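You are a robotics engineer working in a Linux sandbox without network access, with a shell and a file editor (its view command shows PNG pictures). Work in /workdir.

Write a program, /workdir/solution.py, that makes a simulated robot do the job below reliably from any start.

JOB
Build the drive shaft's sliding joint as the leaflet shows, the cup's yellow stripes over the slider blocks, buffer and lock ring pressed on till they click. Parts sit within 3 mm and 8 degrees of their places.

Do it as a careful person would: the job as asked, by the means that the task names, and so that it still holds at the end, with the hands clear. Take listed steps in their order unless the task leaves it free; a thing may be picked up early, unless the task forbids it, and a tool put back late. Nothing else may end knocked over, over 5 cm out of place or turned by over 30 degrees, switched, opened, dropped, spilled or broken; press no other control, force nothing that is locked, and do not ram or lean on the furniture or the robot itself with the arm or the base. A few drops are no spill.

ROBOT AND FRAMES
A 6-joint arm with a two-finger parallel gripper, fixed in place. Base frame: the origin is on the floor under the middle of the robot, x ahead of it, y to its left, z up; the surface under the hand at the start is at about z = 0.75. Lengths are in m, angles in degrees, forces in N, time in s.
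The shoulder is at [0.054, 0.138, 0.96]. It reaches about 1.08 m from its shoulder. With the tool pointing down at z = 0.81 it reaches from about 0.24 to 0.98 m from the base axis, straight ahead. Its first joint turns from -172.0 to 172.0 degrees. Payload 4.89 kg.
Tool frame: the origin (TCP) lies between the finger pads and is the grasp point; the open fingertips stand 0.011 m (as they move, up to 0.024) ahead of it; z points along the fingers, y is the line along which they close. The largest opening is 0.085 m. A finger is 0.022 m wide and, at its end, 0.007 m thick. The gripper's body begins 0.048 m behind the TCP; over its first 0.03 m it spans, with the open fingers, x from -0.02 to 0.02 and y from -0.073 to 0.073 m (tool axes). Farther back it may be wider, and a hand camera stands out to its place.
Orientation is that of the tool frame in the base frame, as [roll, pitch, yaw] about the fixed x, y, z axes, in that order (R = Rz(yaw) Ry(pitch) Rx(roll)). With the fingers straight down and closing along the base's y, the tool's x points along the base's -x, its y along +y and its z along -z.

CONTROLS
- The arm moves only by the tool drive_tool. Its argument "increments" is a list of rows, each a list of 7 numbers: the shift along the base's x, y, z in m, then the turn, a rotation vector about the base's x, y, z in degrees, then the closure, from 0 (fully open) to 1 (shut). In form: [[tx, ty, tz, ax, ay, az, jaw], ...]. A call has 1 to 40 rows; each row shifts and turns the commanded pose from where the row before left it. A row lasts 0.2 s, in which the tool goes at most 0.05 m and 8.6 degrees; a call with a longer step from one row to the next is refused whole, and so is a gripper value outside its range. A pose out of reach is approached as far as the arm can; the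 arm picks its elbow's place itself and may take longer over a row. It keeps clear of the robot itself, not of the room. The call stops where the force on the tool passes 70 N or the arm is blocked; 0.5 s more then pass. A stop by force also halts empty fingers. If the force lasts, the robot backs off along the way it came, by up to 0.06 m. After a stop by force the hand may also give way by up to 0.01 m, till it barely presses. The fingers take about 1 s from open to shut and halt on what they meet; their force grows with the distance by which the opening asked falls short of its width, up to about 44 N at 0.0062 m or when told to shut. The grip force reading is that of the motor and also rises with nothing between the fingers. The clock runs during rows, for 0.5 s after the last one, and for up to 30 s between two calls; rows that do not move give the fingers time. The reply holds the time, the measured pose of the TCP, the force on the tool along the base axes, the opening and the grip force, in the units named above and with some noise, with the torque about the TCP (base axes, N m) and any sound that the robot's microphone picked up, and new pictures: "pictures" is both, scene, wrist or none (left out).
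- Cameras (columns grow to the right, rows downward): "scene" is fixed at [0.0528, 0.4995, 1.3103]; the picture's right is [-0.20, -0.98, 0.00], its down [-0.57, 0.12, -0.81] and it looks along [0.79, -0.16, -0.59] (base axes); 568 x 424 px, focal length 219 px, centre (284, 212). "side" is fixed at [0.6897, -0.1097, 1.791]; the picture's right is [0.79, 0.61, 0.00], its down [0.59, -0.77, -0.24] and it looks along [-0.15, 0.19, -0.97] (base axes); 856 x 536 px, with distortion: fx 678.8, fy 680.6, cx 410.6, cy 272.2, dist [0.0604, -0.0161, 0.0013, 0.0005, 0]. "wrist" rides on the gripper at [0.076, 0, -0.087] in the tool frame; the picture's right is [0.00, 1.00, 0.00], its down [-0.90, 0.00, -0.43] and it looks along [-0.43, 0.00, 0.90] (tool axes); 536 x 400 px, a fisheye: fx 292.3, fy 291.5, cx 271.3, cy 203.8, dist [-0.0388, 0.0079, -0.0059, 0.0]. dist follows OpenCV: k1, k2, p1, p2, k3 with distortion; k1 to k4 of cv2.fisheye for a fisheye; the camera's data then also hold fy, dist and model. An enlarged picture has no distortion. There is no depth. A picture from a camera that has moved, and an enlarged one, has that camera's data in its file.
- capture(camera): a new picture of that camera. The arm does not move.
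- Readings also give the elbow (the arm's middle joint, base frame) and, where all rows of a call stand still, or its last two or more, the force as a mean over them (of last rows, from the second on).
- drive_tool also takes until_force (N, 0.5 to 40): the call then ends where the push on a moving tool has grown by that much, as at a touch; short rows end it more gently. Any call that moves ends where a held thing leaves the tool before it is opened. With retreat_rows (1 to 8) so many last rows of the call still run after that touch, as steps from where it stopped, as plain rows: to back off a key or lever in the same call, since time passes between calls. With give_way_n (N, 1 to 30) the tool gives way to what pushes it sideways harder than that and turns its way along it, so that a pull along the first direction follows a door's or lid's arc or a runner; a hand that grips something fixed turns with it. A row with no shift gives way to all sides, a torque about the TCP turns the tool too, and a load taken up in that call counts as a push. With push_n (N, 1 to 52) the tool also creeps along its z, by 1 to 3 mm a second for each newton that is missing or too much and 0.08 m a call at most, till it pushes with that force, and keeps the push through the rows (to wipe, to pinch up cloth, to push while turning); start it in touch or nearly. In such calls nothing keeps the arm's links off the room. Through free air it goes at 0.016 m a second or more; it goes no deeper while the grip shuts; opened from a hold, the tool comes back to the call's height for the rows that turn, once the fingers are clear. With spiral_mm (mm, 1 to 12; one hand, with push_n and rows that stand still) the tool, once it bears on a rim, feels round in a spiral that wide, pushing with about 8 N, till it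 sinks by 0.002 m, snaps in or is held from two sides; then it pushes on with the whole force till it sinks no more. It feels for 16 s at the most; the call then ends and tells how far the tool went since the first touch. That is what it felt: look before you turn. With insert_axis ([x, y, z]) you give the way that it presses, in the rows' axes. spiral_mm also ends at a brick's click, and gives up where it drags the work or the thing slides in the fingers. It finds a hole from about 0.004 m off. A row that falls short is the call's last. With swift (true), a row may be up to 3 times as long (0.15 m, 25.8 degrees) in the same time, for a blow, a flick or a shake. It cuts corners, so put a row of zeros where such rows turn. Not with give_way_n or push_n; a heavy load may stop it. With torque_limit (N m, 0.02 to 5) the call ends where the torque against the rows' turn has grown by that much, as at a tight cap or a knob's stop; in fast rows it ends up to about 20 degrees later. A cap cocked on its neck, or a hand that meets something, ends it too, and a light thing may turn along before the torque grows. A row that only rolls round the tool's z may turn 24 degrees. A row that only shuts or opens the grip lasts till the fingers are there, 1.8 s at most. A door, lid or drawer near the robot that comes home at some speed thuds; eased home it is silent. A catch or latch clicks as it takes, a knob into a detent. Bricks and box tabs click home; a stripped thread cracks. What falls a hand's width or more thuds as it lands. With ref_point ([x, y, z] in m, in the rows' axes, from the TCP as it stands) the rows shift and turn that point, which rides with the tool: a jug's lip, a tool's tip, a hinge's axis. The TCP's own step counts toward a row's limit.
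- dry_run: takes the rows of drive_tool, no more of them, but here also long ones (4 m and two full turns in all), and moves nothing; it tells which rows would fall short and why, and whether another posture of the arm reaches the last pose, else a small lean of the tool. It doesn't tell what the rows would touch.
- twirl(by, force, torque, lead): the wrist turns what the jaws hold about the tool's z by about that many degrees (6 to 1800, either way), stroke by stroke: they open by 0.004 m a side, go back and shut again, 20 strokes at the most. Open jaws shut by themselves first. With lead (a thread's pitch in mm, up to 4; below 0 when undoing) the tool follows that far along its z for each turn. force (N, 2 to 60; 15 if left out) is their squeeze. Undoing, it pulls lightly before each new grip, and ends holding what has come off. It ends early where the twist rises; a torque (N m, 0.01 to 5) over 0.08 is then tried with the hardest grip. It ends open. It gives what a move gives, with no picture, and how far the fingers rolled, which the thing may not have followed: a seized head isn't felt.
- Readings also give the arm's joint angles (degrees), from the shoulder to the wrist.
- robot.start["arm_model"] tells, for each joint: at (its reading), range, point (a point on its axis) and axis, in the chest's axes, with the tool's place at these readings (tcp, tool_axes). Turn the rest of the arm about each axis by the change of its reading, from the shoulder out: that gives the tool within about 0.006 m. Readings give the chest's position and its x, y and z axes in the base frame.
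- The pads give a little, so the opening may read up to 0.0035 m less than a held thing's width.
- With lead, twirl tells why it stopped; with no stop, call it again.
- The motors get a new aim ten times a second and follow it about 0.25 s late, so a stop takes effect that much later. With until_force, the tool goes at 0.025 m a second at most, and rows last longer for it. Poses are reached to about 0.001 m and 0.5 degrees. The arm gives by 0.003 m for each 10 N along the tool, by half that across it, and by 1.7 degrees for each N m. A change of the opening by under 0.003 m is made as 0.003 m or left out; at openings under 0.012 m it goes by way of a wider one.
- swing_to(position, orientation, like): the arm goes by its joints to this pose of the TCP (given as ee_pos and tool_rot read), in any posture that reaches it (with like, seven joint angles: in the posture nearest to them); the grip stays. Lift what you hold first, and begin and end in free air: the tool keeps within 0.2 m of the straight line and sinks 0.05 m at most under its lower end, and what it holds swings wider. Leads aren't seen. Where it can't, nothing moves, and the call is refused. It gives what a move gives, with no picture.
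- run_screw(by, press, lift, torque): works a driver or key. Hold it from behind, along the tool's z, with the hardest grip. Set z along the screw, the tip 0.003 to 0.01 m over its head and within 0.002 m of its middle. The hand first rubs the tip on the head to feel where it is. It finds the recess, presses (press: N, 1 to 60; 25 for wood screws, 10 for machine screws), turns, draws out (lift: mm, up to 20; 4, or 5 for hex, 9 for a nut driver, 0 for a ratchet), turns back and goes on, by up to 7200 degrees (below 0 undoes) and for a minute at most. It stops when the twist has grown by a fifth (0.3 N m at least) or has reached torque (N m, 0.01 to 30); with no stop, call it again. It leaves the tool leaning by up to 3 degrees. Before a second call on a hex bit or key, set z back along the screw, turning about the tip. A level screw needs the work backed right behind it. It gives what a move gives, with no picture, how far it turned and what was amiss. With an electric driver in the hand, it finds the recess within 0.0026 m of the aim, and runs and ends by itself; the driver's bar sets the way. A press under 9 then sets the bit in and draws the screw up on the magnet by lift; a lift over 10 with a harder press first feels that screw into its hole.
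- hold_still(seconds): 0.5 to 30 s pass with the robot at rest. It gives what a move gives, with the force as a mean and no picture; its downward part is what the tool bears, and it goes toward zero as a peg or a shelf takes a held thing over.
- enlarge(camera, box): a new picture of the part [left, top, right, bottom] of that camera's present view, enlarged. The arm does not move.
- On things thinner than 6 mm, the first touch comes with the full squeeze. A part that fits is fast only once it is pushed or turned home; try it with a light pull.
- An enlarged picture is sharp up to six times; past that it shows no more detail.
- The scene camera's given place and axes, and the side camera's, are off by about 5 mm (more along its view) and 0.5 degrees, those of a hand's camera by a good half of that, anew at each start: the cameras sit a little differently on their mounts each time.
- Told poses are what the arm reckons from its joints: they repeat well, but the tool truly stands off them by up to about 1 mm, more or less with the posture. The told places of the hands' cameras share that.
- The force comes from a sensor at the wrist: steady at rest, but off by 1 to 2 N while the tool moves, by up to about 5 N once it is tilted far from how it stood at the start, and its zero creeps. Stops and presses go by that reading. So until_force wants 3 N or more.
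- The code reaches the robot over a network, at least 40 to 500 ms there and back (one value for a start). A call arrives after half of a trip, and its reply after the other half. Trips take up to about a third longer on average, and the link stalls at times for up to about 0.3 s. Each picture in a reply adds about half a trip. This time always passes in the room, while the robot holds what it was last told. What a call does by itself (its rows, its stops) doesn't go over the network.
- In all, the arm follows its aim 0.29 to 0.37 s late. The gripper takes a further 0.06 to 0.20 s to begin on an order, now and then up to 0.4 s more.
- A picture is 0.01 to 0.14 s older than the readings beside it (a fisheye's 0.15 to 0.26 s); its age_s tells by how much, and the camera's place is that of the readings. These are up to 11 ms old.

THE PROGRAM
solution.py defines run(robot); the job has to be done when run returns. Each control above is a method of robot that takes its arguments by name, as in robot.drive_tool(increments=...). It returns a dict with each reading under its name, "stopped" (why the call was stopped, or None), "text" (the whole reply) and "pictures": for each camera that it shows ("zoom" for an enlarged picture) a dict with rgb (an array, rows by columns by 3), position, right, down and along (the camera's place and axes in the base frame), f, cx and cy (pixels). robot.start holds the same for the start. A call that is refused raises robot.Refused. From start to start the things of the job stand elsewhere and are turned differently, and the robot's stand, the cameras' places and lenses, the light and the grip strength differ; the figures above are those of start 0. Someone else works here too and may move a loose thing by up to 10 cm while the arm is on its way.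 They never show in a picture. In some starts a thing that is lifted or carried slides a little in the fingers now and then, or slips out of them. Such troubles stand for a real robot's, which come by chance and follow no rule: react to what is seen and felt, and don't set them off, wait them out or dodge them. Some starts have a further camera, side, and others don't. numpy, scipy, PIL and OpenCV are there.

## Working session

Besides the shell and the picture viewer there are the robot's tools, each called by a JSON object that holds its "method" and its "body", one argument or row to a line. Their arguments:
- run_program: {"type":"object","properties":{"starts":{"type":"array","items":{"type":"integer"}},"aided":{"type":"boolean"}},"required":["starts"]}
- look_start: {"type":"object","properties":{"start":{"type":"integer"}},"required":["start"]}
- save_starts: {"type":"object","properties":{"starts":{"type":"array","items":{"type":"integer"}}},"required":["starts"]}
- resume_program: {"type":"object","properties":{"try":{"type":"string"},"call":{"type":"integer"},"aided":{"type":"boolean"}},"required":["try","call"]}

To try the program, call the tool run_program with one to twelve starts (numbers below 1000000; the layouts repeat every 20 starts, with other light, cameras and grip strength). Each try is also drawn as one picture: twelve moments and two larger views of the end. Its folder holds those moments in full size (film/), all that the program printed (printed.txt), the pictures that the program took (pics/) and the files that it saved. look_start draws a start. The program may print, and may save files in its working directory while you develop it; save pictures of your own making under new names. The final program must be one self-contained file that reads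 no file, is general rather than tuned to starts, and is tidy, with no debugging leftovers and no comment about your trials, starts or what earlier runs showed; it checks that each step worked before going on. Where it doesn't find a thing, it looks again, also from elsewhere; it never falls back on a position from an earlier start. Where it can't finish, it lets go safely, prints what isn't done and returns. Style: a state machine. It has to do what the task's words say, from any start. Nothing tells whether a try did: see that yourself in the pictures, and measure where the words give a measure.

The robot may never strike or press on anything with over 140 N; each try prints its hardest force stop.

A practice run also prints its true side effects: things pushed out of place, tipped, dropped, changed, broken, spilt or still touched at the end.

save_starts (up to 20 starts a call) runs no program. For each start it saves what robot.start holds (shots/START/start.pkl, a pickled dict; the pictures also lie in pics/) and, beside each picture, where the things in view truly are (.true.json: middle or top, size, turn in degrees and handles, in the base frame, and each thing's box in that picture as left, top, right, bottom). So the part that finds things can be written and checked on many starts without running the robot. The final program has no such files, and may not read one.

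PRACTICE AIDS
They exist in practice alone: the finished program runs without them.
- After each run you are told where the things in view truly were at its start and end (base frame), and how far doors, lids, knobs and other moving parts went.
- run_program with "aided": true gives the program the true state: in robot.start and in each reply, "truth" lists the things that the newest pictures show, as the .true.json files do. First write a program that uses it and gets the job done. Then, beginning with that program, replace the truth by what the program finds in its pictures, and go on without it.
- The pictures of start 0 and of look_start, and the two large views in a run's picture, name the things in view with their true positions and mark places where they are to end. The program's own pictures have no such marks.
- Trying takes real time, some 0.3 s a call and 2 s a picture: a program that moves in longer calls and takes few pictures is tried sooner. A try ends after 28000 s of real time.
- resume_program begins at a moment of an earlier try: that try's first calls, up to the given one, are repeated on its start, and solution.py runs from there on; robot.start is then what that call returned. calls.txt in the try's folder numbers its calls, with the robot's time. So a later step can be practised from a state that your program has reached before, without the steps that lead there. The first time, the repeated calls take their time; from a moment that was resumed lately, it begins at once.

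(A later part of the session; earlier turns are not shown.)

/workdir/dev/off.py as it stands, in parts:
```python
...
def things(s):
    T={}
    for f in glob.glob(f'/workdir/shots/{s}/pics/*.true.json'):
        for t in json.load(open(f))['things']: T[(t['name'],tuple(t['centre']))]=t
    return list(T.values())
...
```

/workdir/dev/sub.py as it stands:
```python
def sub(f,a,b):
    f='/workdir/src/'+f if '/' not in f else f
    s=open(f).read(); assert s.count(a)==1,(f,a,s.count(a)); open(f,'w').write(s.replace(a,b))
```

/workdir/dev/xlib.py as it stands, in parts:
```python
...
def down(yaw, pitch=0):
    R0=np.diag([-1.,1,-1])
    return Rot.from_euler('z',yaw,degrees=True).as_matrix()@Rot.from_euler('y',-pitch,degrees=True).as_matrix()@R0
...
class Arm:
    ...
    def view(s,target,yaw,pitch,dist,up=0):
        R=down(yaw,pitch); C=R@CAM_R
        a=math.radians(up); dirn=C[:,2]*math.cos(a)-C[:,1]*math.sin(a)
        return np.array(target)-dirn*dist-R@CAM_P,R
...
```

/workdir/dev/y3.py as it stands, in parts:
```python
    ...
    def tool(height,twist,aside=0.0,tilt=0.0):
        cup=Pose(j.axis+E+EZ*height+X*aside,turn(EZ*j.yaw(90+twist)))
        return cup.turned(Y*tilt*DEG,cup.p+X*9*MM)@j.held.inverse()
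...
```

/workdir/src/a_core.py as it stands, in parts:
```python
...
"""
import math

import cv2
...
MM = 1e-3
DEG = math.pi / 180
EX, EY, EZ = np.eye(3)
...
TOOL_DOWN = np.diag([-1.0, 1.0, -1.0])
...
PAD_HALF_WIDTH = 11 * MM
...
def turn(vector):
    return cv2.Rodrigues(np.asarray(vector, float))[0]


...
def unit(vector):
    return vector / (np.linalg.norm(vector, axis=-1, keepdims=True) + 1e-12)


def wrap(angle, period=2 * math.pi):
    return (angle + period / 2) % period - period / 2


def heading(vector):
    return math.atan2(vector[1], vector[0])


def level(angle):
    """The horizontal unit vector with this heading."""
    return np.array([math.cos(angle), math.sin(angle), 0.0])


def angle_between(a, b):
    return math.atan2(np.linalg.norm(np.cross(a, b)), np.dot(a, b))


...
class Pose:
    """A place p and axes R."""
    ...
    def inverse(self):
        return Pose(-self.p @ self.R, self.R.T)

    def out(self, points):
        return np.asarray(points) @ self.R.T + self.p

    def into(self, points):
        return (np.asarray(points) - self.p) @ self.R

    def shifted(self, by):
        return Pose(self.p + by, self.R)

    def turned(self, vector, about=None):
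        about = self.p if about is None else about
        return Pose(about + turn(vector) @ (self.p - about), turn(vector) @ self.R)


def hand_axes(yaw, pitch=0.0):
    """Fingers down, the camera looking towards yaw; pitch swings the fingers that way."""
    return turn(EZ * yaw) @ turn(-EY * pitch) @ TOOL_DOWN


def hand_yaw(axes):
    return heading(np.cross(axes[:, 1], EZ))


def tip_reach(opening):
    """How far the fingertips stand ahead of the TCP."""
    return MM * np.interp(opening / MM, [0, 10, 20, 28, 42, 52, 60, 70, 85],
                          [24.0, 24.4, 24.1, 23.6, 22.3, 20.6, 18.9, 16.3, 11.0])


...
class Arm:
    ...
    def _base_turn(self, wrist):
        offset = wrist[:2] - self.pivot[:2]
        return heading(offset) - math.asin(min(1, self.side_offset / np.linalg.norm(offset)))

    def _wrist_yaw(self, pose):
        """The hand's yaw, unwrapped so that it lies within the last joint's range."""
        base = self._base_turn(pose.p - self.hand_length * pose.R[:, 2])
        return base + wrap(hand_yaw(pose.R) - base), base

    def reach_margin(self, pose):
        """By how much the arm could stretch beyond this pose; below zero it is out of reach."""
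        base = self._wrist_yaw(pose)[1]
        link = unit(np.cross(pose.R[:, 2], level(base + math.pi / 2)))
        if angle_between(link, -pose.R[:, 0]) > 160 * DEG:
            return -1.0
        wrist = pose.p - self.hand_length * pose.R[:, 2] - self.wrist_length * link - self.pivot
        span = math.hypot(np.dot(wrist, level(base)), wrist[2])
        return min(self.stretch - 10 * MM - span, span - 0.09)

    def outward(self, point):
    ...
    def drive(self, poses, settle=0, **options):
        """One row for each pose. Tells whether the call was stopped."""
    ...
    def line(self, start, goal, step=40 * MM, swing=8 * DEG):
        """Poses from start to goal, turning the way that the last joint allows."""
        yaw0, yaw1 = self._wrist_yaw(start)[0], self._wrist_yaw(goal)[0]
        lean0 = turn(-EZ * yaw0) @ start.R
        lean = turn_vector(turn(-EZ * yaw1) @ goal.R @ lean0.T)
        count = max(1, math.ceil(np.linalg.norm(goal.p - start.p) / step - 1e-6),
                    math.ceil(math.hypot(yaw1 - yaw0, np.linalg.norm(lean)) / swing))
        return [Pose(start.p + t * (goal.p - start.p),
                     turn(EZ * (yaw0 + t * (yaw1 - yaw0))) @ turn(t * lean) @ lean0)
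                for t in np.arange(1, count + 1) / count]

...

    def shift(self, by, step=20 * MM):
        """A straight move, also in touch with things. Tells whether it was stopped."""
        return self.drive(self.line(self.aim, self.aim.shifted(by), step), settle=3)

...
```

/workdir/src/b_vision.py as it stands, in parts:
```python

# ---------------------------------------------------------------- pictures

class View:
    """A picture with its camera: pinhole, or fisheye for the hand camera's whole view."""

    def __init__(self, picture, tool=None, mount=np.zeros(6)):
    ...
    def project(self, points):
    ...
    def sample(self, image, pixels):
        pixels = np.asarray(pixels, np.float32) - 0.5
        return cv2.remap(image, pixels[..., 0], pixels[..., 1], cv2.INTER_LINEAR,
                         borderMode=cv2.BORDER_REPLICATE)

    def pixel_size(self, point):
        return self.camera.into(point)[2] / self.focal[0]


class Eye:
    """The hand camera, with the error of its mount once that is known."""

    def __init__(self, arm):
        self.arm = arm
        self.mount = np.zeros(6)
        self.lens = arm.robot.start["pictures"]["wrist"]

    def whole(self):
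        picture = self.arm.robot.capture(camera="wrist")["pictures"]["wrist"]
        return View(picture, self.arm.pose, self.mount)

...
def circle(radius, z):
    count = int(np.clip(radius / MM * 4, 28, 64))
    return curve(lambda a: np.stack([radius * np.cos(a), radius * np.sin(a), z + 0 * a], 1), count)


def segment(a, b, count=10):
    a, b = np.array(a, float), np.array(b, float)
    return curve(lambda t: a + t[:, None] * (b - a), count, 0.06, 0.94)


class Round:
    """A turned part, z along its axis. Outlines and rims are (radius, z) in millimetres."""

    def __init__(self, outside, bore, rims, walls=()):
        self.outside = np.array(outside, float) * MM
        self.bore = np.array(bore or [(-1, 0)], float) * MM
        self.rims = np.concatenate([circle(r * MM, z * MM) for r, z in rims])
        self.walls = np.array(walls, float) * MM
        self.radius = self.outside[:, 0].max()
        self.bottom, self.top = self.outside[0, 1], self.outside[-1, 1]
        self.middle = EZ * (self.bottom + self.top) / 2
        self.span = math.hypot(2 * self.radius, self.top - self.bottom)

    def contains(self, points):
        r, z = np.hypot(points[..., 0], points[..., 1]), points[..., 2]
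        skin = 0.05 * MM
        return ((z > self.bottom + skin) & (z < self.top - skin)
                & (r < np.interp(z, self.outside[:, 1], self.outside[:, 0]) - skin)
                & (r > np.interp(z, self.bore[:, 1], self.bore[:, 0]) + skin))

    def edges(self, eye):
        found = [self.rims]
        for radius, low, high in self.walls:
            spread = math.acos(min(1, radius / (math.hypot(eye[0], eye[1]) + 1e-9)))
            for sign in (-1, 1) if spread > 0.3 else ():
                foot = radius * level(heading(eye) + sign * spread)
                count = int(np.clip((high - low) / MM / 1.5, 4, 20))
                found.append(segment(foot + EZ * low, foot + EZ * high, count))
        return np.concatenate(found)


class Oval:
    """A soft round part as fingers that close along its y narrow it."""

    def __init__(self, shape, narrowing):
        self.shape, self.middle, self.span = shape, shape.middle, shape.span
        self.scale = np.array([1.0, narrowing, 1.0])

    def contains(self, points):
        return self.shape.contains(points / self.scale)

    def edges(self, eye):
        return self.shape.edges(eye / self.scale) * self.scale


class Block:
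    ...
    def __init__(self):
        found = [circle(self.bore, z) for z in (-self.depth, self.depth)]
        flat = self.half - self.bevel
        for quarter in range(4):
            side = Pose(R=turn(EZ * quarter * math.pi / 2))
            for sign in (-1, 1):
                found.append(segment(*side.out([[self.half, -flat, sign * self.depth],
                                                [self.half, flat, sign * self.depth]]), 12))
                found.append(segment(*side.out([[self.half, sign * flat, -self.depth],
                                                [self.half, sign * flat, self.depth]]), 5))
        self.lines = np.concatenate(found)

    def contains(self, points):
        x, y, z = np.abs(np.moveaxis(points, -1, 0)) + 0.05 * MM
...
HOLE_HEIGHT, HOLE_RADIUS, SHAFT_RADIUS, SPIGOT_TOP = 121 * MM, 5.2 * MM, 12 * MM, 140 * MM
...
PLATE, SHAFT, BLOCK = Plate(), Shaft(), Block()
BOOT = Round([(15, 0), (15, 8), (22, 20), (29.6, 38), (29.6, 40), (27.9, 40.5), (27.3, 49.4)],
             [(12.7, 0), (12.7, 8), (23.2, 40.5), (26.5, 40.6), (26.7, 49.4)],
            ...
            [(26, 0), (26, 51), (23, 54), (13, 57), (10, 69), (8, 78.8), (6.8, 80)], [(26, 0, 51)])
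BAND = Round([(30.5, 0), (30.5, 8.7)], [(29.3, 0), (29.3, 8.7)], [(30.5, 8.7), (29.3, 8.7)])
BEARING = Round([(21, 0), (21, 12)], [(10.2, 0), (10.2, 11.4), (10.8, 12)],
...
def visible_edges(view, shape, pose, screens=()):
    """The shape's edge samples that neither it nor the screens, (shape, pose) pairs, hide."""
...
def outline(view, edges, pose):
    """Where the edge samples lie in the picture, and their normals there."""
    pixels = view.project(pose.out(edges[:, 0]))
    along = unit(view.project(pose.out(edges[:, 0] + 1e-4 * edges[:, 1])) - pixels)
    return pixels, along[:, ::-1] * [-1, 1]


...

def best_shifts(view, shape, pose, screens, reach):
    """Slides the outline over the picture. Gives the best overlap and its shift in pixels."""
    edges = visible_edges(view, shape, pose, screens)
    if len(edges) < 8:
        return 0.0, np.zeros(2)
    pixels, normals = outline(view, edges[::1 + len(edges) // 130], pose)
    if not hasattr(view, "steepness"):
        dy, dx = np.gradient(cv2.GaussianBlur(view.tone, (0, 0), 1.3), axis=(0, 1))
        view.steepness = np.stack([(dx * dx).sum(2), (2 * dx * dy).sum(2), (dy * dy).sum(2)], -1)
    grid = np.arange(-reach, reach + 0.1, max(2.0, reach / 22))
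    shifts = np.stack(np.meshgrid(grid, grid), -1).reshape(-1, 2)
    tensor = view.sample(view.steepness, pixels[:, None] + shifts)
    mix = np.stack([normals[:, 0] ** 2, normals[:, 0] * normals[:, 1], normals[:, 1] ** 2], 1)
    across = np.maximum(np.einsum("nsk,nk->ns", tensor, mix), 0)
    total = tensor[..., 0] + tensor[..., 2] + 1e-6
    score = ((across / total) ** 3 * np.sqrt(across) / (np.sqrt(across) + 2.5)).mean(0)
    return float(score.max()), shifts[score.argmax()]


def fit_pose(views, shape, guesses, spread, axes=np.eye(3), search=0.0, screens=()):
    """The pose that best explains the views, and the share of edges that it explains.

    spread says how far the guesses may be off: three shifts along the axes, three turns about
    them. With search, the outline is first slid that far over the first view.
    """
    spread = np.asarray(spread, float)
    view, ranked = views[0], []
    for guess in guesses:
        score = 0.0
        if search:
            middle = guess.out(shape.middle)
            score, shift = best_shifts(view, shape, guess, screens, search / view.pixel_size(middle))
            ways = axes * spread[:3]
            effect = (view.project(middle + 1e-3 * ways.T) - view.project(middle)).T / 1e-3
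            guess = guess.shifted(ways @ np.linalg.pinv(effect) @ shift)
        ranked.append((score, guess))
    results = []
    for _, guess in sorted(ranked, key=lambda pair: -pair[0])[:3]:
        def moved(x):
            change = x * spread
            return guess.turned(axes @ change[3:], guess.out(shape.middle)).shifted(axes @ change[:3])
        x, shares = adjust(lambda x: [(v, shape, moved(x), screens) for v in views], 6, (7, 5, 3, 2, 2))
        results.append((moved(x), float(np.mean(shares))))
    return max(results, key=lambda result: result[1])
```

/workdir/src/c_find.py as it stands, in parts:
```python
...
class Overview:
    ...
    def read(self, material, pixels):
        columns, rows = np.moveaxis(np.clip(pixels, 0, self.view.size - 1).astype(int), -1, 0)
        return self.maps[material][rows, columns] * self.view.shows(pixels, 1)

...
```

```bash
cd /workdir && cp -r src keep/src_v1 && python3 - <<'EOF'
exec(open('dev/sub.py').read())
# ---- core
sub('a_core.py','''def tip_reach(opening):''','''def hand_pitch(axes):
    return math.atan2(-axes[2, 0], -axes[2, 2])


def tip_reach(opening):''')
sub('a_core.py','''    def reach_margin(self, pose):
        """By how much the arm could stretch beyond this pose; below zero it is out of reach."""
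        base = self._wrist_yaw(pose)[1]
        link = unit(np.cross(pose.R[:, 2], level(base + math.pi / 2)))
        if angle_between(link, -pose.R[:, 0]) > 160 * DEG:
            return -1.0
        wrist = pose.p - self.hand_length * pose.R[:, 2] - self.wrist_length * link - self.pivot
        span = math.hypot(np.dot(wrist, level(base)), wrist[2])
        return min(self.stretch - 10 * MM - span, span - 0.09)
''','''    def _wrist(self, pose):
        """The heading of the arm's plane, and the middles of the wrist's outer and inner joint."""
        outer = pose.p - self.hand_length * pose.R[:, 2]
        base = self._base_turn(outer)
        return base, outer, outer - self.wrist_length * unit(np.cross(pose.R[:, 2], level(base + math.pi / 2)))

    def wrist_points(self, pose):
        """Points under the wrist and the end of the forearm."""
        base, outer, inner = self._wrist(pose)
        joints = np.array([outer, inner, inner - self.side_offset * level(base + math.pi / 2)])
        return (joints[:, None] + 60 * MM * np.array([EX, -EX, EY, -EY, -EZ / 2]) - 30 * MM * EZ).reshape(-1, 3)

    def reach_margin(self, pose):
        """By how much the arm could stretch beyond this pose; below zero it is out of reach."""
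        base, outer, inner = self._wrist(pose)
        if angle_between(outer - inner, -pose.R[:, 0]) > 160 * DEG:
            return -1.0
        span = math.hypot(np.dot(inner - self.pivot, level(base)), inner[2] - self.pivot[2])
        return min(self.stretch - 10 * MM - span, span - 0.09)
''')
sub('a_core.py','''        base = self._base_turn(pose.p - self.hand_length * pose.R[:, 2])
        return base + wrap(hand_yaw(pose.R) - base), base
''','''        base = self._wrist(pose)[0]
        return base + wrap(hand_yaw(pose.R) - base)
''')
sub('a_core.py','self._wrist_yaw(start)[0], self._wrist_yaw(goal)[0]','self._wrist_yaw(start), self._wrist_yaw(goal)')
sub('a_core.py','''    def shift(self, by, step=20 * MM):''','''    def trim(self, goal, point):
        """Brings a point under the tool closer to its goal than the arm's steps of 1 mm would.

        What whole millimetres leave over is made up by leaning the tool half a degree.
        """
        for _ in range(6):
            lever = self.pose.R @ point
            error = goal - self.pose.p - lever
            if np.abs(error[:2]).max() < 0.25 * MM and abs(error[2]) < 0.6 * MM:
                break
            whole = np.round(error / MM) * MM
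            lean = np.cross(lever, (error - whole) * [1, 1, 0]) / np.dot(lever, lever)
            self.drive([self.aim.shifted(whole).turned(np.round(2 * lean / DEG) * DEG / 2)], settle=3)

    def shift(self, by, step=20 * MM):''')
# ---- shapes
s=open('src/b_vision.py').read()
a=s.index('class Round:'); b=s.index('class Oval:')
s=s[:a]+'''class Round:
    """A turned part, z along its axis. Outlines and rims are (radius, z) in millimetres.

    flanks: the stretches of its outside, by number, whose silhouettes make good edges.
    """

    def __init__(self, outside, bore, rims, flanks=()):
        self.outside = np.array(outside, float) * MM
        self.bore = np.array(bore or [(-1, 0)], float) * MM
        self.rims = np.concatenate([circle(r * MM, z * MM) for r, z in rims])
        self.flanks = [self.outside[k:k + 2] for k in flanks]
        self.corners = np.concatenate([circle(r, z)[::2, 0] for r, z in self.outside])
        self.radius = self.outside[:, 0].max()
        self.bottom, self.top = self.outside[0, 1], self.outside[-1, 1]
        self.middle = EZ * (self.bottom + self.top) / 2
        self.span = math.hypot(2 * self.radius, self.top - self.bottom)

    def contains(self, points):
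        r, z = np.hypot(points[..., 0], points[..., 1]), points[..., 2]
        skin = 0.05 * MM
        return ((z > self.bottom + skin) & (z < self.top - skin)
                & (r < np.interp(z, self.outside[:, 1], self.outside[:, 0]) - skin)
                & (r > np.interp(z, self.bore[:, 1], self.bore[:, 0]) + skin))

    def edges(self, eye):
        found = [self.rims]
        for (r0, z0), (r1, z1) in self.flanks:
            cosine = (r0 + (r1 - r0) * (eye[2] - z0) / (z1 - z0)) / (math.hypot(eye[0], eye[1]) + 1e-9)
            for sign in (-1, 1) if abs(cosine) < 0.95 else ():
                side = level(heading(eye) + sign * math.acos(cosine))
                count = int(np.clip((z1 - z0) / MM / 1.5, 4, 20))
                found.append(segment(r0 * side + EZ * z0, r1 * side + EZ * z1, count))
        return np.concatenate(found)


'''+s[b:]
s=s.replace('''        self.lines = np.concatenate(found)
''','''        self.lines = np.concatenate(found)
        self.corners = self.lines[:, 0]
''')
a=s.index('BOOT = Round'); b=s.index('BAND = Round')
s=s[:a]+'''BOOT = Round([(16.3, 0), (16.3, 8.9), (20.4, 11.9), (18.5, 16.2), (25.3, 20.6), (21.9, 26), (29.3, 30.6),
              (26.5, 35.3), (29.7, 37.6), (29.7, 40.4), (27.9, 40.5), (27.6, 49.4)],
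             [(12.7, 0), (12.7, 8), (23.2, 40.5), (26.5, 40.6), (26.7, 49.4)],
             [(27.6, 49.4), (29.7, 39), (23.2, 40.5), (12.7, 0), (16.3, 0)], [0, 1, 2, 3, 4, 5, 6, 10])
PIN = Round([(4, -20), (5, -19), (5, 19), (4, 20)], None, [(4, -20), (5, -19), (5, 19), (4, 20)], [1])
BUFFER = Round([(9.9, 0), (9.9, 10.3), (8.4, 11.8)], [(5, 0), (5, 7), (-1, 7.01)],
               [(5, 0), (9.9, 0), (9.9, 10.3), (8.4, 11.8)], [0])
CUP = Round([(26, 0), (26, 51), (23, 54), (13, 54.01), (13, 57), (10, 57.01), (10, 69), (8, 69.5),
             (8, 78.8), (6.8, 80)], None,
            [(26, 0), (26, 51), (23, 54), (13, 57), (10, 69), (8, 78.8), (6.8, 80)], [0, 5])
'''+s[b:]
a=s.index('def best_shifts'); b=s.index('def fit_pose')
s=s[:a]+'''def best_shift(view, shape, pose, screens, reach):
    """Slides the outline over the picture. Gives the best overlap and its shift in pixels."""
    edges = visible_edges(view, shape, pose, screens)
    if len(edges) < 8:
        return 0.0, np.zeros(2)
    pixels, normals = outline(view, edges[::1 + len(edges) // 130], pose)
    reach = int(min(reach / 2, EDGE_BORDER))
    ways = np.round(np.arctan2(normals[:, 1], normals[:, 0]) / math.pi * EDGE_WAYS).astype(int) % EDGE_WAYS
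    corners = (pixels / 2).astype(int) + EDGE_BORDER - reach
    size = 2 * reach + 1
    score = sum(view.edge_maps[way][row:row + size, column:column + size]
                for way, (column, row) in zip(ways, corners)) / len(ways)
    return float(score.max()), 2.0 * (np.array(np.unravel_index(score.argmax(), score.shape))[::-1] - reach)


'''+s[b:]
s=s.replace('best_shifts(','best_shift(')
s=s.replace('''    def pixel_size(self, point):
        return self.camera.into(point)[2] / self.focal[0]
''','''    def pixel_size(self, point):
        return self.camera.into(point)[2] / self.focal[0]

    @functools.cached_property
    def edge_maps(self):
        """For each direction, how clear an edge crosses it: at half size, with an empty border."""
        dy, dx = np.gradient(cv2.GaussianBlur(self.tone, (0, 0), 1.3), axis=(0, 1))
        total = (dx * dx + dy * dy).sum(2) + 1e-6
        maps = []
        for angle in np.arange(EDGE_WAYS) * math.pi / EDGE_WAYS:
            across = ((dx * math.cos(angle) + dy * math.sin(angle)) ** 2).sum(2)
            clear = (across / total) ** 3 * np.sqrt(across) / (np.sqrt(across) + 2.5)
            maps.append(np.pad(cv2.resize(clear, None, fx=0.5, fy=0.5, interpolation=cv2.INTER_AREA), EDGE_BORDER))
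        return maps
''')
s=s.replace('''# ---------------------------------------------------------------- pictures
''','''# ---------------------------------------------------------------- pictures

EDGE_WAYS, EDGE_BORDER = 12, 110

''')
open('src/b_vision.py','w').write(s)
sub('a_core.py','import math\n','import functools\nimport math\n')
EOF
cat > src/d_parts.py <<'EOF'


# ---------------------------------------------------------------- the parts and the bench

TIP_CLEARANCE = 0.6 * MM
HOLDER_RADIUS, HOLDER_HEIGHT = 26 * MM, 12.5 * MM
LEVELS = np.array([0, 10, 20, 35, 50, 65, 80, 100, 130, 160, 200, 240, 270]) * MM


class Grasp(Pose):
    """A tool pose on a part, and the hand's pitch at which the part would then be set down."""

    def __init__(self, p, axes, release_pitch):
        super().__init__(p, axes)
        self.release_pitch = release_pitch


def plain_grasp(point, yaw, pitch, opening, tips):
    """The grasp above point with the fingertips' lowest corners at height tips."""
    axes = hand_axes(yaw, pitch)
    along = np.clip(pitch / (35 * DEG) * PAD_HALF_WIDTH, -9 * MM, 9 * MM)
    height = tips + (PAD_HALF_WIDTH - abs(along)) * abs(math.sin(pitch))
    return Grasp([point[0], point[1], height] - axes @ [along, 0, tip_reach(opening)], axes, pitch)


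def lying(angle):
    """Axes with z level, pointing along this heading, and y up."""
    return np.stack([level(angle + math.pi / 2), EZ, level(angle)], 1)


class Part:
    """A round part that stands on the bench as it will sit on the shaft. Sizes in millimetres.

    tips: how far above its foot the fingertips grip it. stand: the height of its holder, if any.
    falls: the tilts at which it may lie after a fall. waist: where along its axis it is then gripped.
    """
    attitude = 0.0

    def __init__(self, name, shape, mark, width, tips, squeeze=10, stand=0, pitches=(0, 18, 32),
                 soft=False, falls=(14,), waist=0):
        self.name, self.shape, self.mark, self.soft = name, shape, mark, soft
        self.width, self.tips, self.squeeze = width * MM, tips * MM, squeeze * MM
        self.stand, self.waist = stand * MM, waist * MM
        self.pitches, self.falls = np.array(pitches) * DEG, np.array(falls) * DEG
        self.pose = self.holder = None
        self.fallen = False

    @property
    def middle(self):
        return self.pose.out(self.shape.middle)

    @property
    def corners(self):
        return self.pose.out(self.shape.corners)

    @property
    def askew(self):
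        """How far it is tilted from the attitude in which it is taken to be fitted."""
        return abs(angle_between(self.pose.R[:, 2], EZ) - self.attitude)

    def resting(self, place, floor, tilt):
        """Its poses with this tilt, its middle over place, on a floor at that height."""
        if math.sin(tilt) > 0.01:
            angles = np.arange(0, 180 if tilt == self.attitude else 360, 12)
        else:
            angles = [0] if isinstance(self.shape, Round) else np.arange(0, 90, 12)
        poses = []
        for angle in angles:
            axes = turn(EZ * angle * DEG) @ turn(EY * tilt)
            height = floor - (self.shape.corners @ axes[2]).min()
            poses.append(Pose([*(place - axes @ self.shape.middle)[:2], height], axes))
        return poses

    def seen(self, view, pose):
        self.pose = pose

    def yaws(self):
        return np.arange(0, 360, 10) * DEG

    def grasps(self):
        """The grasps from which it can be fitted or, if it leans or has fallen over, put right."""
        axis = self.pose.R[:, 2]
        if self.askew > 50 * DEG:
            undersides = [heading(-axis)] if self.askew < 120 * DEG else np.arange(0, 360, 30) * DEG
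            return self.righting_grasps(undersides)
        point, yaws = self.pose.p, self.yaws()
        if self.askew > 6 * DEG:
            point, yaws = point + 7 * MM * level(heading(axis)), heading(axis) + np.array([0, math.pi])
        return [plain_grasp(point, yaw, pitch, self.width, point[2] + self.tips)
                for pitch in self.pitches for yaw in yaws]

    def righting_grasps(self, undersides):
        """Grasps after which a swing of the hand brings the side that has this heading down.

        The fingers go as deep as they can while they stay off the bench before and after the swing.
        """
        swing = min(self.askew, 90 * DEG)
        waist, grasps = self.pose.out(EZ * self.waist), []
        pitches = np.array([30 * DEG, 30 * DEG - swing])
        for underside in undersides:
            downs = np.array([-EZ, level(underside) * math.sin(swing) - EZ * math.cos(swing)])
            rooms = ((self.corners - waist) @ downs.T).max(0) - TIP_CLEARANCE
            for yaw, (first, second) in [(underside, pitches), (underside + math.pi, pitches[::-1])]:
                sines, cosines = np.sin([first, second]), np.cos([first, second])
                depths = np.minimum(12 * MM * cosines, rooms - PAD_HALF_WIDTH * np.abs(sines))
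                along, deep = np.linalg.solve(np.stack([sines, cosines], 1), depths)
                axes = hand_axes(yaw, first)
                grasps.append(Grasp(waist + axes @ [along, 0, deep - tip_reach(self.width)], axes, second))
        return grasps

    def centred(self, tool, axes):
        """Its pose in the tool frame, with these axes, once the fingers have shut and centred it."""
        held = tool.inverse() @ Pose(self.pose.p, axes)
        held.p[1] -= held.out(self.shape.middle)[1]
        return held

    def in_fingers(self, tool):
        return self.centred(tool, turn(EZ * hand_yaw(tool.R)))

    def gripped_shape(self, opening):
        return Oval(self.shape, min(1.0, opening / self.width)) if self.soft else self.shape


class Cup(Part):
    """The cup; its x axis runs through the yellow stripes."""

    @staticmethod
    def stripe(view, pose):
        """The angle about the cup's axis at which a stripe shows, or None."""
        angles = np.arange(0, 360, 0.5) * DEG
        normals = np.stack([np.cos(angles), np.sin(angles), 0 * angles], 1)
        points = normals[:, None] * CUP.radius + np.linspace(20, 38, 8)[:, None] * MM * EZ
        facing = (unit(pose.into(view.camera.p) - points) * normals[:, None]).sum(2) > 0.08
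        red, green, blue = np.moveaxis(view.sample(view.rgb, view.project(pose.out(points))) + 1.0, -1, 0)
        yellow = (np.minimum(red, 1.2 * green) - blue) / (red + green + blue + 30) > 0.17
        striped = (yellow & facing).mean(1) > 0.6
        return np.angle(np.exp(2j * angles[striped]).sum()) / 2 if striped.sum() > 14 else None

    def seen(self, view, pose):
        angle = self.stripe(view, pose)
        if angle is None:
            angle = heading(pose.into(view.camera.p)) + math.pi / 2
        self.pose = pose @ Pose(R=turn(EZ * angle))

    def yaws(self):
        return heading(self.pose.R[:, 0]) + (np.arange(-20, 21, 10) + [[0], [180]]).ravel() * DEG

    def in_fingers(self, tool):
        return self.centred(tool, self.pose.R)


class Lying(Part):
    """A part that is gripped with its axis level, sticking out ahead of the fingers' middle."""
    attitude = math.pi / 2

    def __init__(self, *details, ahead, **more):
        super().__init__(*details, **more)
        self.ahead = ahead * MM

    def grasps(self):
        if self.askew > 50 * DEG:
            return self.righting_grasps(heading(self.pose.R[:, 0]) + np.arange(4) * math.pi / 2)
        grasps = []
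        for way in (self.pose.R[:, 2], -self.pose.R[:, 2]):
            end = self.pose.p - way * max(0.0, self.ahead - 8 * MM)
            tips = end[2] - self.width / 2 + self.tips
            grasps.append(plain_grasp(self.pose.p - way * self.ahead, heading(way), 0, self.width, tips))
        return grasps

    def in_fingers(self, tool):
        return self.centred(tool, tool.R @ TOOL_DOWN.T @ lying(0))


def hand_points(opening):
    """Points on the outside of the fingers, the gripper and the camera, in the tool frame."""
    tip, half, points = tip_reach(opening), opening / 2, []
    for z, x, y in [(tip, 11, half), (tip, 11, half + 7 * MM), (tip - 12 * MM, 11, half + 9 * MM),
                    (tip - 20 * MM, 14, half + 16 * MM), (tip - 40 * MM, 20, half + 26 * MM),
                    (tip - 55 * MM, 20, min(half + 48 * MM, 73 * MM))]:
        points += [[along, side * y, z] for along in np.linspace(-x, x, 5) * MM for side in (-1, 1)]
    for z, radius, x in [(-78, 45, 0), (-150, 55, 0), (-70, 26, 76), (-95, 30, 76)]:
        points += [(radius * level(angle) + [x, 0, z]) * MM for angle in np.arange(0, 360, 20) * DEG]
    return np.array(points)


class Bench:
    """A map of how high things stand on the bench."""
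    cell, reach = 3 * MM, 0.66

    def __init__(self, fixture, parts):
        self.fixture, self.parts, self.table = fixture, parts, fixture.p[2]
        self.corner = fixture.p[:2] - self.reach
        steps = np.arange(0, 2 * self.reach, self.cell)
        self.grid = np.dstack([*np.meshgrid(*(self.corner[:, None] + steps)), np.full((len(steps),) * 2, self.table)])
        self.others = np.zeros(self.grid.shape[:2], np.float32)
        self.from_edge = np.ones_like(self.others)
        self.shaft_top = SPIGOT_TOP

    def carve(self, overviews):
        """A place is free from the height at which some picture shows bare bench behind it."""
        def shown(material, points):
            return np.max([o.read(material, o.view.project(points)) for o in overviews], 0) > 0.6

        self.others[:] = 0
        taken = shown("seen", self.grid)
        for low, high in zip(LEVELS, LEVELS[1:]):
            taken[taken] = ~shown("bench", self.grid[taken] + EZ * low)
            self.others[taken] = high
        local = np.abs(self.fixture.into(self.grid))
        self.others[(local[..., :2] < PLATE.half + 8 * MM).all(2)] = 0
        self.others[(local[..., :2] < PLATE.half).all(2)] = 13 * MM
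        self.others[(local[..., :2] < [40 * MM, 34 * MM]).all(2)] = 42 * MM

        bare = cv2.morphologyEx(shown("bench", self.grid).astype(np.uint8), cv2.MORPH_OPEN, np.ones((9, 9)))
        top = max(cv2.findContours(bare, cv2.RETR_EXTERNAL, cv2.CHAIN_APPROX_SIMPLE)[0], key=cv2.contourArea)
        self.from_edge = self.room(cv2.fillConvexPoly(0 * bare, cv2.convexHull(top), 1))
        self.others[(self.from_edge == 0) & (self.distance(np.zeros(2)) > 0.5)] = 0.5

    def room(self, free):
        """How far it is from each cell to the nearest that is not free."""
        return cv2.distanceTransform(free.astype(np.uint8), cv2.DIST_L2, 5) * self.cell

    def distance(self, point):
        return np.linalg.norm(self.grid[..., :2] - point[:2], axis=2)

    def at(self, values, points):
        cells = np.clip(np.round((points[..., :2] - self.corner) / self.cell), 0, len(values) - 1).astype(int)
        return values[cells[..., 1], cells[..., 0]]

    def account_for(self, part):
        """Takes a part that has been recognised, and its holder, out of the other things."""
        reach = 0.6 * part.shape.span + 6 * MM
        if not part.fallen and part.corners[:, 2].min() > self.table + 6 * MM:
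            part.holder, reach = part.middle, 40 * MM
        self.others[(self.distance(part.middle) < reach) & (self.distance(self.fixture.p) > 60 * MM)] = 0

    def heights(self, without=None):
        """The map with all known things on it, but for one part and the holder that it lies in."""
        heights = self.others.copy()
        heights[self.distance(self.fixture.p) < 33 * MM] = self.shaft_top
        for part in self.parts:
            if part.holder is not None and (part is not without or part.fallen):
                heights = np.maximum(heights, HOLDER_HEIGHT * (self.distance(part.holder) < HOLDER_RADIUS))
            if part.pose is not None and part is not without:
                cells = np.round((part.corners[:, :2] - self.corner) / self.cell).astype(np.int32)
                patch = cv2.fillConvexPoly(0 * heights, cv2.convexHull(cells), part.corners[:, 2].max() - self.table)
                heights = np.maximum(heights, patch)
        return heights.astype(np.float32)

    def widen(self, heights, margin):
        size = 2 * round(margin / self.cell) + 1
        wide = cv2.dilate(heights, cv2.getStructuringElement(cv2.MORPH_ELLIPSE, (size, size)))
        return wide + margin * (wide > 0)

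    def depths(self, heights, points):
        """How far each point reaches down into the things on the map."""
        return self.table + self.at(heights, points) - points[:, 2]

    def clash(self, heights, points):
        return float(np.clip(self.depths(heights, points), 0, 20 * MM).sum())

    def bare_around(self, part, place, radius):
        return not self.heights(without=part)[self.distance(place) < radius].any()

    def free_spots(self, near, radius):
        """Places with the bench bare for this radius, well in from its edge, the nearest first."""
        free = (self.room(self.heights() == 0) > radius) & (self.from_edge > 0.16)
        spots = self.grid[::8, ::8][free[::8, ::8]]
        return spots[np.argsort(np.linalg.norm((spots - near)[:, :2], axis=1))]
EOF
```

```text
(no output)
```

```bash
cd /workdir && ls && wc -l src/*.py dev/dbg.py && cat build.sh && cat src/a_core.py
```

```text
__pycache__
build.sh
dev
keep
pics
runs
shots
solution.py
src
start0
  269 src/a_core.py
  370 src/b_vision.py
  108 src/c_find.py
  269 src/d_parts.py
  580 src/e_job.py
  100 dev/dbg.py
 1696 total
#!/bin/bash
cd /workdir
if [ "$1" = final ]; then cat src/*.py > solution.py; else cat src/*.py dev/dbg.py $1 > solution.py; fi
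python3 -m py_compile solution.py && python3 -m pyflakes solution.py 2>/dev/null | grep -v redefin
true
"""Builds the drive shaft's sliding joint as its leaflet shows.

Order: boot, cross pin, two slider blocks, buffer, cup, band, bearing, lock ring.
The hand camera is calibrated on the fixture. Every part is found by its colour, measured by
fitting its edges, measured again in the hand, fitted by feel, and checked in a picture.
Lengths are in metres and angles in radians unless a name says otherwise.
"""
import functools
import math

import cv2
import numpy as np
from scipy.spatial.transform import Rotation

MM = 1e-3
DEG = math.pi / 180
EX, EY, EZ = np.eye(3)

# The hand, in the tool frame.
TOOL_DOWN = np.diag([-1.0, 1.0, -1.0])
CAMERA_AT = np.array([76.5, 0.0, -86.6]) * MM
CAMERA_AXES = np.array([[0, 1, 0], [-0.9023, 0, -0.4311], [-0.4311, 0, 0.9023]]).T
FULL_OPENING = 85 * MM
PAD_HALF_WIDTH = 11 * MM
FINGER_THICKNESS = 7 * MM


class Setback(Exception):
    """A step did not go as planned; it may be tried again."""


class Impasse(Exception):
    """The job cannot be finished."""


# ---------------------------------------------------------------- geometry

def turn(vector):
    return cv2.Rodrigues(np.asarray(vector, float))[0]


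def turn_vector(matrix):
    return Rotation.from_matrix(matrix).as_rotvec()


def unit(vector):
    return vector / (np.linalg.norm(vector, axis=-1, keepdims=True) + 1e-12)


def wrap(angle, period=2 * math.pi):
    return (angle + period / 2) % period - period / 2


def heading(vector):
    return math.atan2(vector[1], vector[0])


def level(angle):
    """The horizontal unit vector with this heading."""
    return np.array([math.cos(angle), math.sin(angle), 0.0])


def angle_between(a, b):
    return math.atan2(np.linalg.norm(np.cross(a, b)), np.dot(a, b))


def align(a, b):
    """The least rotation that takes direction a to direction b."""
    return turn(unit(np.cross(a, b)) * angle_between(a, b))


class Pose:
    """A place p and axes R."""

    def __init__(self, p=(0, 0, 0), R=None):
        self.p = np.array(p, float)
        self.R = np.eye(3) if R is None else np.array(R, float)

    def __matmul__(self, other):
        return Pose(self.out(other.p), self.R @ other.R)

    def inverse(self):
        return Pose(-self.p @ self.R, self.R.T)

    def out(self, points):
        return np.asarray(points) @ self.R.T + self.p

    def into(self, points):
        return (np.asarray(points) - self.p) @ self.R

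    def shifted(self, by):
        return Pose(self.p + by, self.R)

    def turned(self, vector, about=None):
        about = self.p if about is None else about
        return Pose(about + turn(vector) @ (self.p - about), turn(vector) @ self.R)


def hand_axes(yaw, pitch=0.0):
    """Fingers down, the camera looking towards yaw; pitch swings the fingers that way."""
    return turn(EZ * yaw) @ turn(-EY * pitch) @ TOOL_DOWN


def hand_yaw(axes):
    return heading(np.cross(axes[:, 1], EZ))


def hand_pitch(axes):
    return math.atan2(-axes[2, 0], -axes[2, 2])


def tip_reach(opening):
    """How far the fingertips stand ahead of the TCP."""
    return MM * np.interp(opening / MM, [0, 10, 20, 28, 42, 52, 60, 70, 85],
                          [24.0, 24.4, 24.1, 23.6, 22.3, 20.6, 18.9, 16.3, 11.0])


# ---------------------------------------------------------------- the arm

class Arm:
    """Moves the tool and keeps track of its commanded and its measured pose."""

    def __init__(self, robot):
        self.robot = robot
        self.jaw = 0.0
        self.clicks = 0
        self._read(robot.start)
        self.aim = Pose(self.pose.p, self.pose.R)
        model = robot.start["arm_model"]
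        points = np.array(model["point"]) + robot.start["chest position"]
        self.pivot = points[0]
        self.side_offset = np.dot(points[5] - points[0], model["axis"][1])
        self.hand_length = points[5][2] - self.pose.p[2]
        self.wrist_length = np.linalg.norm(points[6][:2] - points[5][:2])
        self.stretch = sum(np.linalg.norm(np.cross(points[k + 1] - points[k], model["axis"][1]))
                           for k in (2, 3))

    def _read(self, reply):
        self.reply = reply
        axes = Rotation.from_euler("xyz", reply["tool_rot"], degrees=True).as_matrix()
        self.pose = Pose(reply["ee_pos"], axes)
        self.force = np.array(reply.get("mean force", reply["ft_force"]))
        self.opening = reply["gripper_width"]
        heard = reply["text"].partition("heard:")[2].partition("\n")[0]
        self.clicks += "snap" in heard or "click" in heard

    def _base_turn(self, wrist):
        offset = wrist[:2] - self.pivot[:2]
        return heading(offset) - math.asin(min(1, self.side_offset / np.linalg.norm(offset)))

    def _wrist_yaw(self, pose):
        """The hand's yaw, unwrapped so that it lies within the last joint's range."""
        base = self._wrist(pose)[0]
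        return base + wrap(hand_yaw(pose.R) - base)

    def _wrist(self, pose):
        """The heading of the arm's plane, and the middles of the wrist's outer and inner joint."""
        outer = pose.p - self.hand_length * pose.R[:, 2]
        base = self._base_turn(outer)
        return base, outer, outer - self.wrist_length * unit(np.cross(pose.R[:, 2], level(base + math.pi / 2)))

    def wrist_points(self, pose):
        """Points under the wrist and the end of the forearm."""
        base, outer, inner = self._wrist(pose)
        joints = np.array([outer, inner, inner - self.side_offset * level(base + math.pi / 2)])
        return (joints[:, None] + 60 * MM * np.array([EX, -EX, EY, -EY, -EZ / 2]) - 30 * MM * EZ).reshape(-1, 3)

    def reach_margin(self, pose):
        """By how much the arm could stretch beyond this pose; below zero it is out of reach."""
        base, outer, inner = self._wrist(pose)
        if angle_between(outer - inner, -pose.R[:, 0]) > 160 * DEG:
            return -1.0
        span = math.hypot(np.dot(inner - self.pivot, level(base)), inner[2] - self.pivot[2])
        return min(self.stretch - 10 * MM - span, span - 0.09)

    def outward(self, point):
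        """The heading from the arm's foot to a point."""
        return heading(point - self.pivot)

    def within_reach(self, pose):
        """The pose, moved towards or away from the arm's foot as far as it needs to be."""
        way = level(self.outward(pose.p)) * (-1 if np.linalg.norm((pose.p - self.pivot)[:2]) > 0.55 else 1)
        for shift in np.arange(0, 0.35, 0.01):
            if self.reach_margin(pose.shifted(way * shift)) > 0:
                return pose.shifted(way * shift)
        return pose

    def drive(self, poses, settle=0, **options):
        """One row for each pose. Tells whether the call was stopped."""
        rows, last = [], self.aim
        for pose in poses:
            rows.append([*(pose.p - last.p), *(turn_vector(pose.R @ last.R.T) / DEG), self.jaw])
            last = pose
        rows += [[0.0] * 6 + [self.jaw]] * settle
        rows = np.array(rows, float).tolist()
        for first in range(0, len(rows), 40):
            self._read(self.robot.drive_tool(increments=rows[first:first + 40], **options))
            if self.reply["stopped"]:
                kept = np.allclose(last.R, self.aim.R, atol=1e-6)
                self.aim = Pose(self.pose.p, last.R if kept else self.pose.R)
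                return True
        self.aim = last
        return False

    def line(self, start, goal, step=40 * MM, swing=8 * DEG):
        """Poses from start to goal, turning the way that the last joint allows."""
        yaw0, yaw1 = self._wrist_yaw(start), self._wrist_yaw(goal)
        lean0 = turn(-EZ * yaw0) @ start.R
        lean = turn_vector(turn(-EZ * yaw1) @ goal.R @ lean0.T)
        count = max(1, math.ceil(np.linalg.norm(goal.p - start.p) / step - 1e-6),
                    math.ceil(math.hypot(yaw1 - yaw0, np.linalg.norm(lean)) / swing))
        return [Pose(start.p + t * (goal.p - start.p),
                     turn(EZ * (yaw0 + t * (yaw1 - yaw0))) @ turn(t * lean) @ lean0)
                for t in np.arange(1, count + 1) / count]

    def move(self, *goals, step=40 * MM):
        """A move through free air, with a short dwell at each corner."""
        poses = [self.aim]
        for goal in goals:
            poses += self.line(poses[-1], goal, step) + [goal]
        if self.drive(poses[1:], settle=2):
            raise Setback("the arm was stopped: " + self.reply["stopped"])
        if np.linalg.norm(turn_vector(self.pose.R @ self.aim.R.T)) > 1.0 * DEG:
            self.aim = Pose(self.aim.p, self.pose.R)
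        if np.abs(self.pose.p - self.aim.p).max() > 1.5 * MM:
            self.aim = Pose(self.pose.p, self.aim.R)

    def place(self, goal, point=np.zeros(3)):
        """A short move that brings a point of the tool frame as near to its goal as the arm can."""
        self.move(goal, step=20 * MM)
        for _ in range(3):
            error = (goal.out(point) - self.pose.out(point)) / MM
            steps = np.where(np.abs(error) > 0.56, np.round(error), 0) * MM
            if not steps.any():
                break
            self.shift(steps)

    def trim(self, goal, point):
        """Brings a point under the tool closer to its goal than the arm's steps of 1 mm would.

        What whole millimetres leave over is made up by leaning the tool half a degree.
        """
        for _ in range(6):
            lever = self.pose.R @ point
            error = goal - self.pose.p - lever
            if np.abs(error[:2]).max() < 0.25 * MM and abs(error[2]) < 0.6 * MM:
                break
            whole = np.round(error / MM) * MM
            lean = np.cross(lever, (error - whole) * [1, 1, 0]) / np.dot(lever, lever)
            self.drive([self.aim.shifted(whole).turned(np.round(2 * lean / DEG) * DEG / 2)], settle=3)

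    def shift(self, by, step=20 * MM):
        """A straight move, also in touch with things. Tells whether it was stopped."""
        return self.drive(self.line(self.aim, self.aim.shifted(by), step), settle=3)

    def feel(self, by, force, step=2 * MM):
        """A straight move that ends at a touch. Tells whether it touched."""
        return self.drive(self.line(self.aim, self.aim.shifted(by), step), until_force=force)

    def grip(self, opening):
        """Drives the fingers to this opening."""
        self.jaw = float(np.clip(1 - opening / FULL_OPENING, 0, 1))
        self.drive([], settle=3)

    def rest(self):
        """Stands still; gives the mean force."""
        self._read(self.robot.hold_still(seconds=0.5))
        return self.force
```

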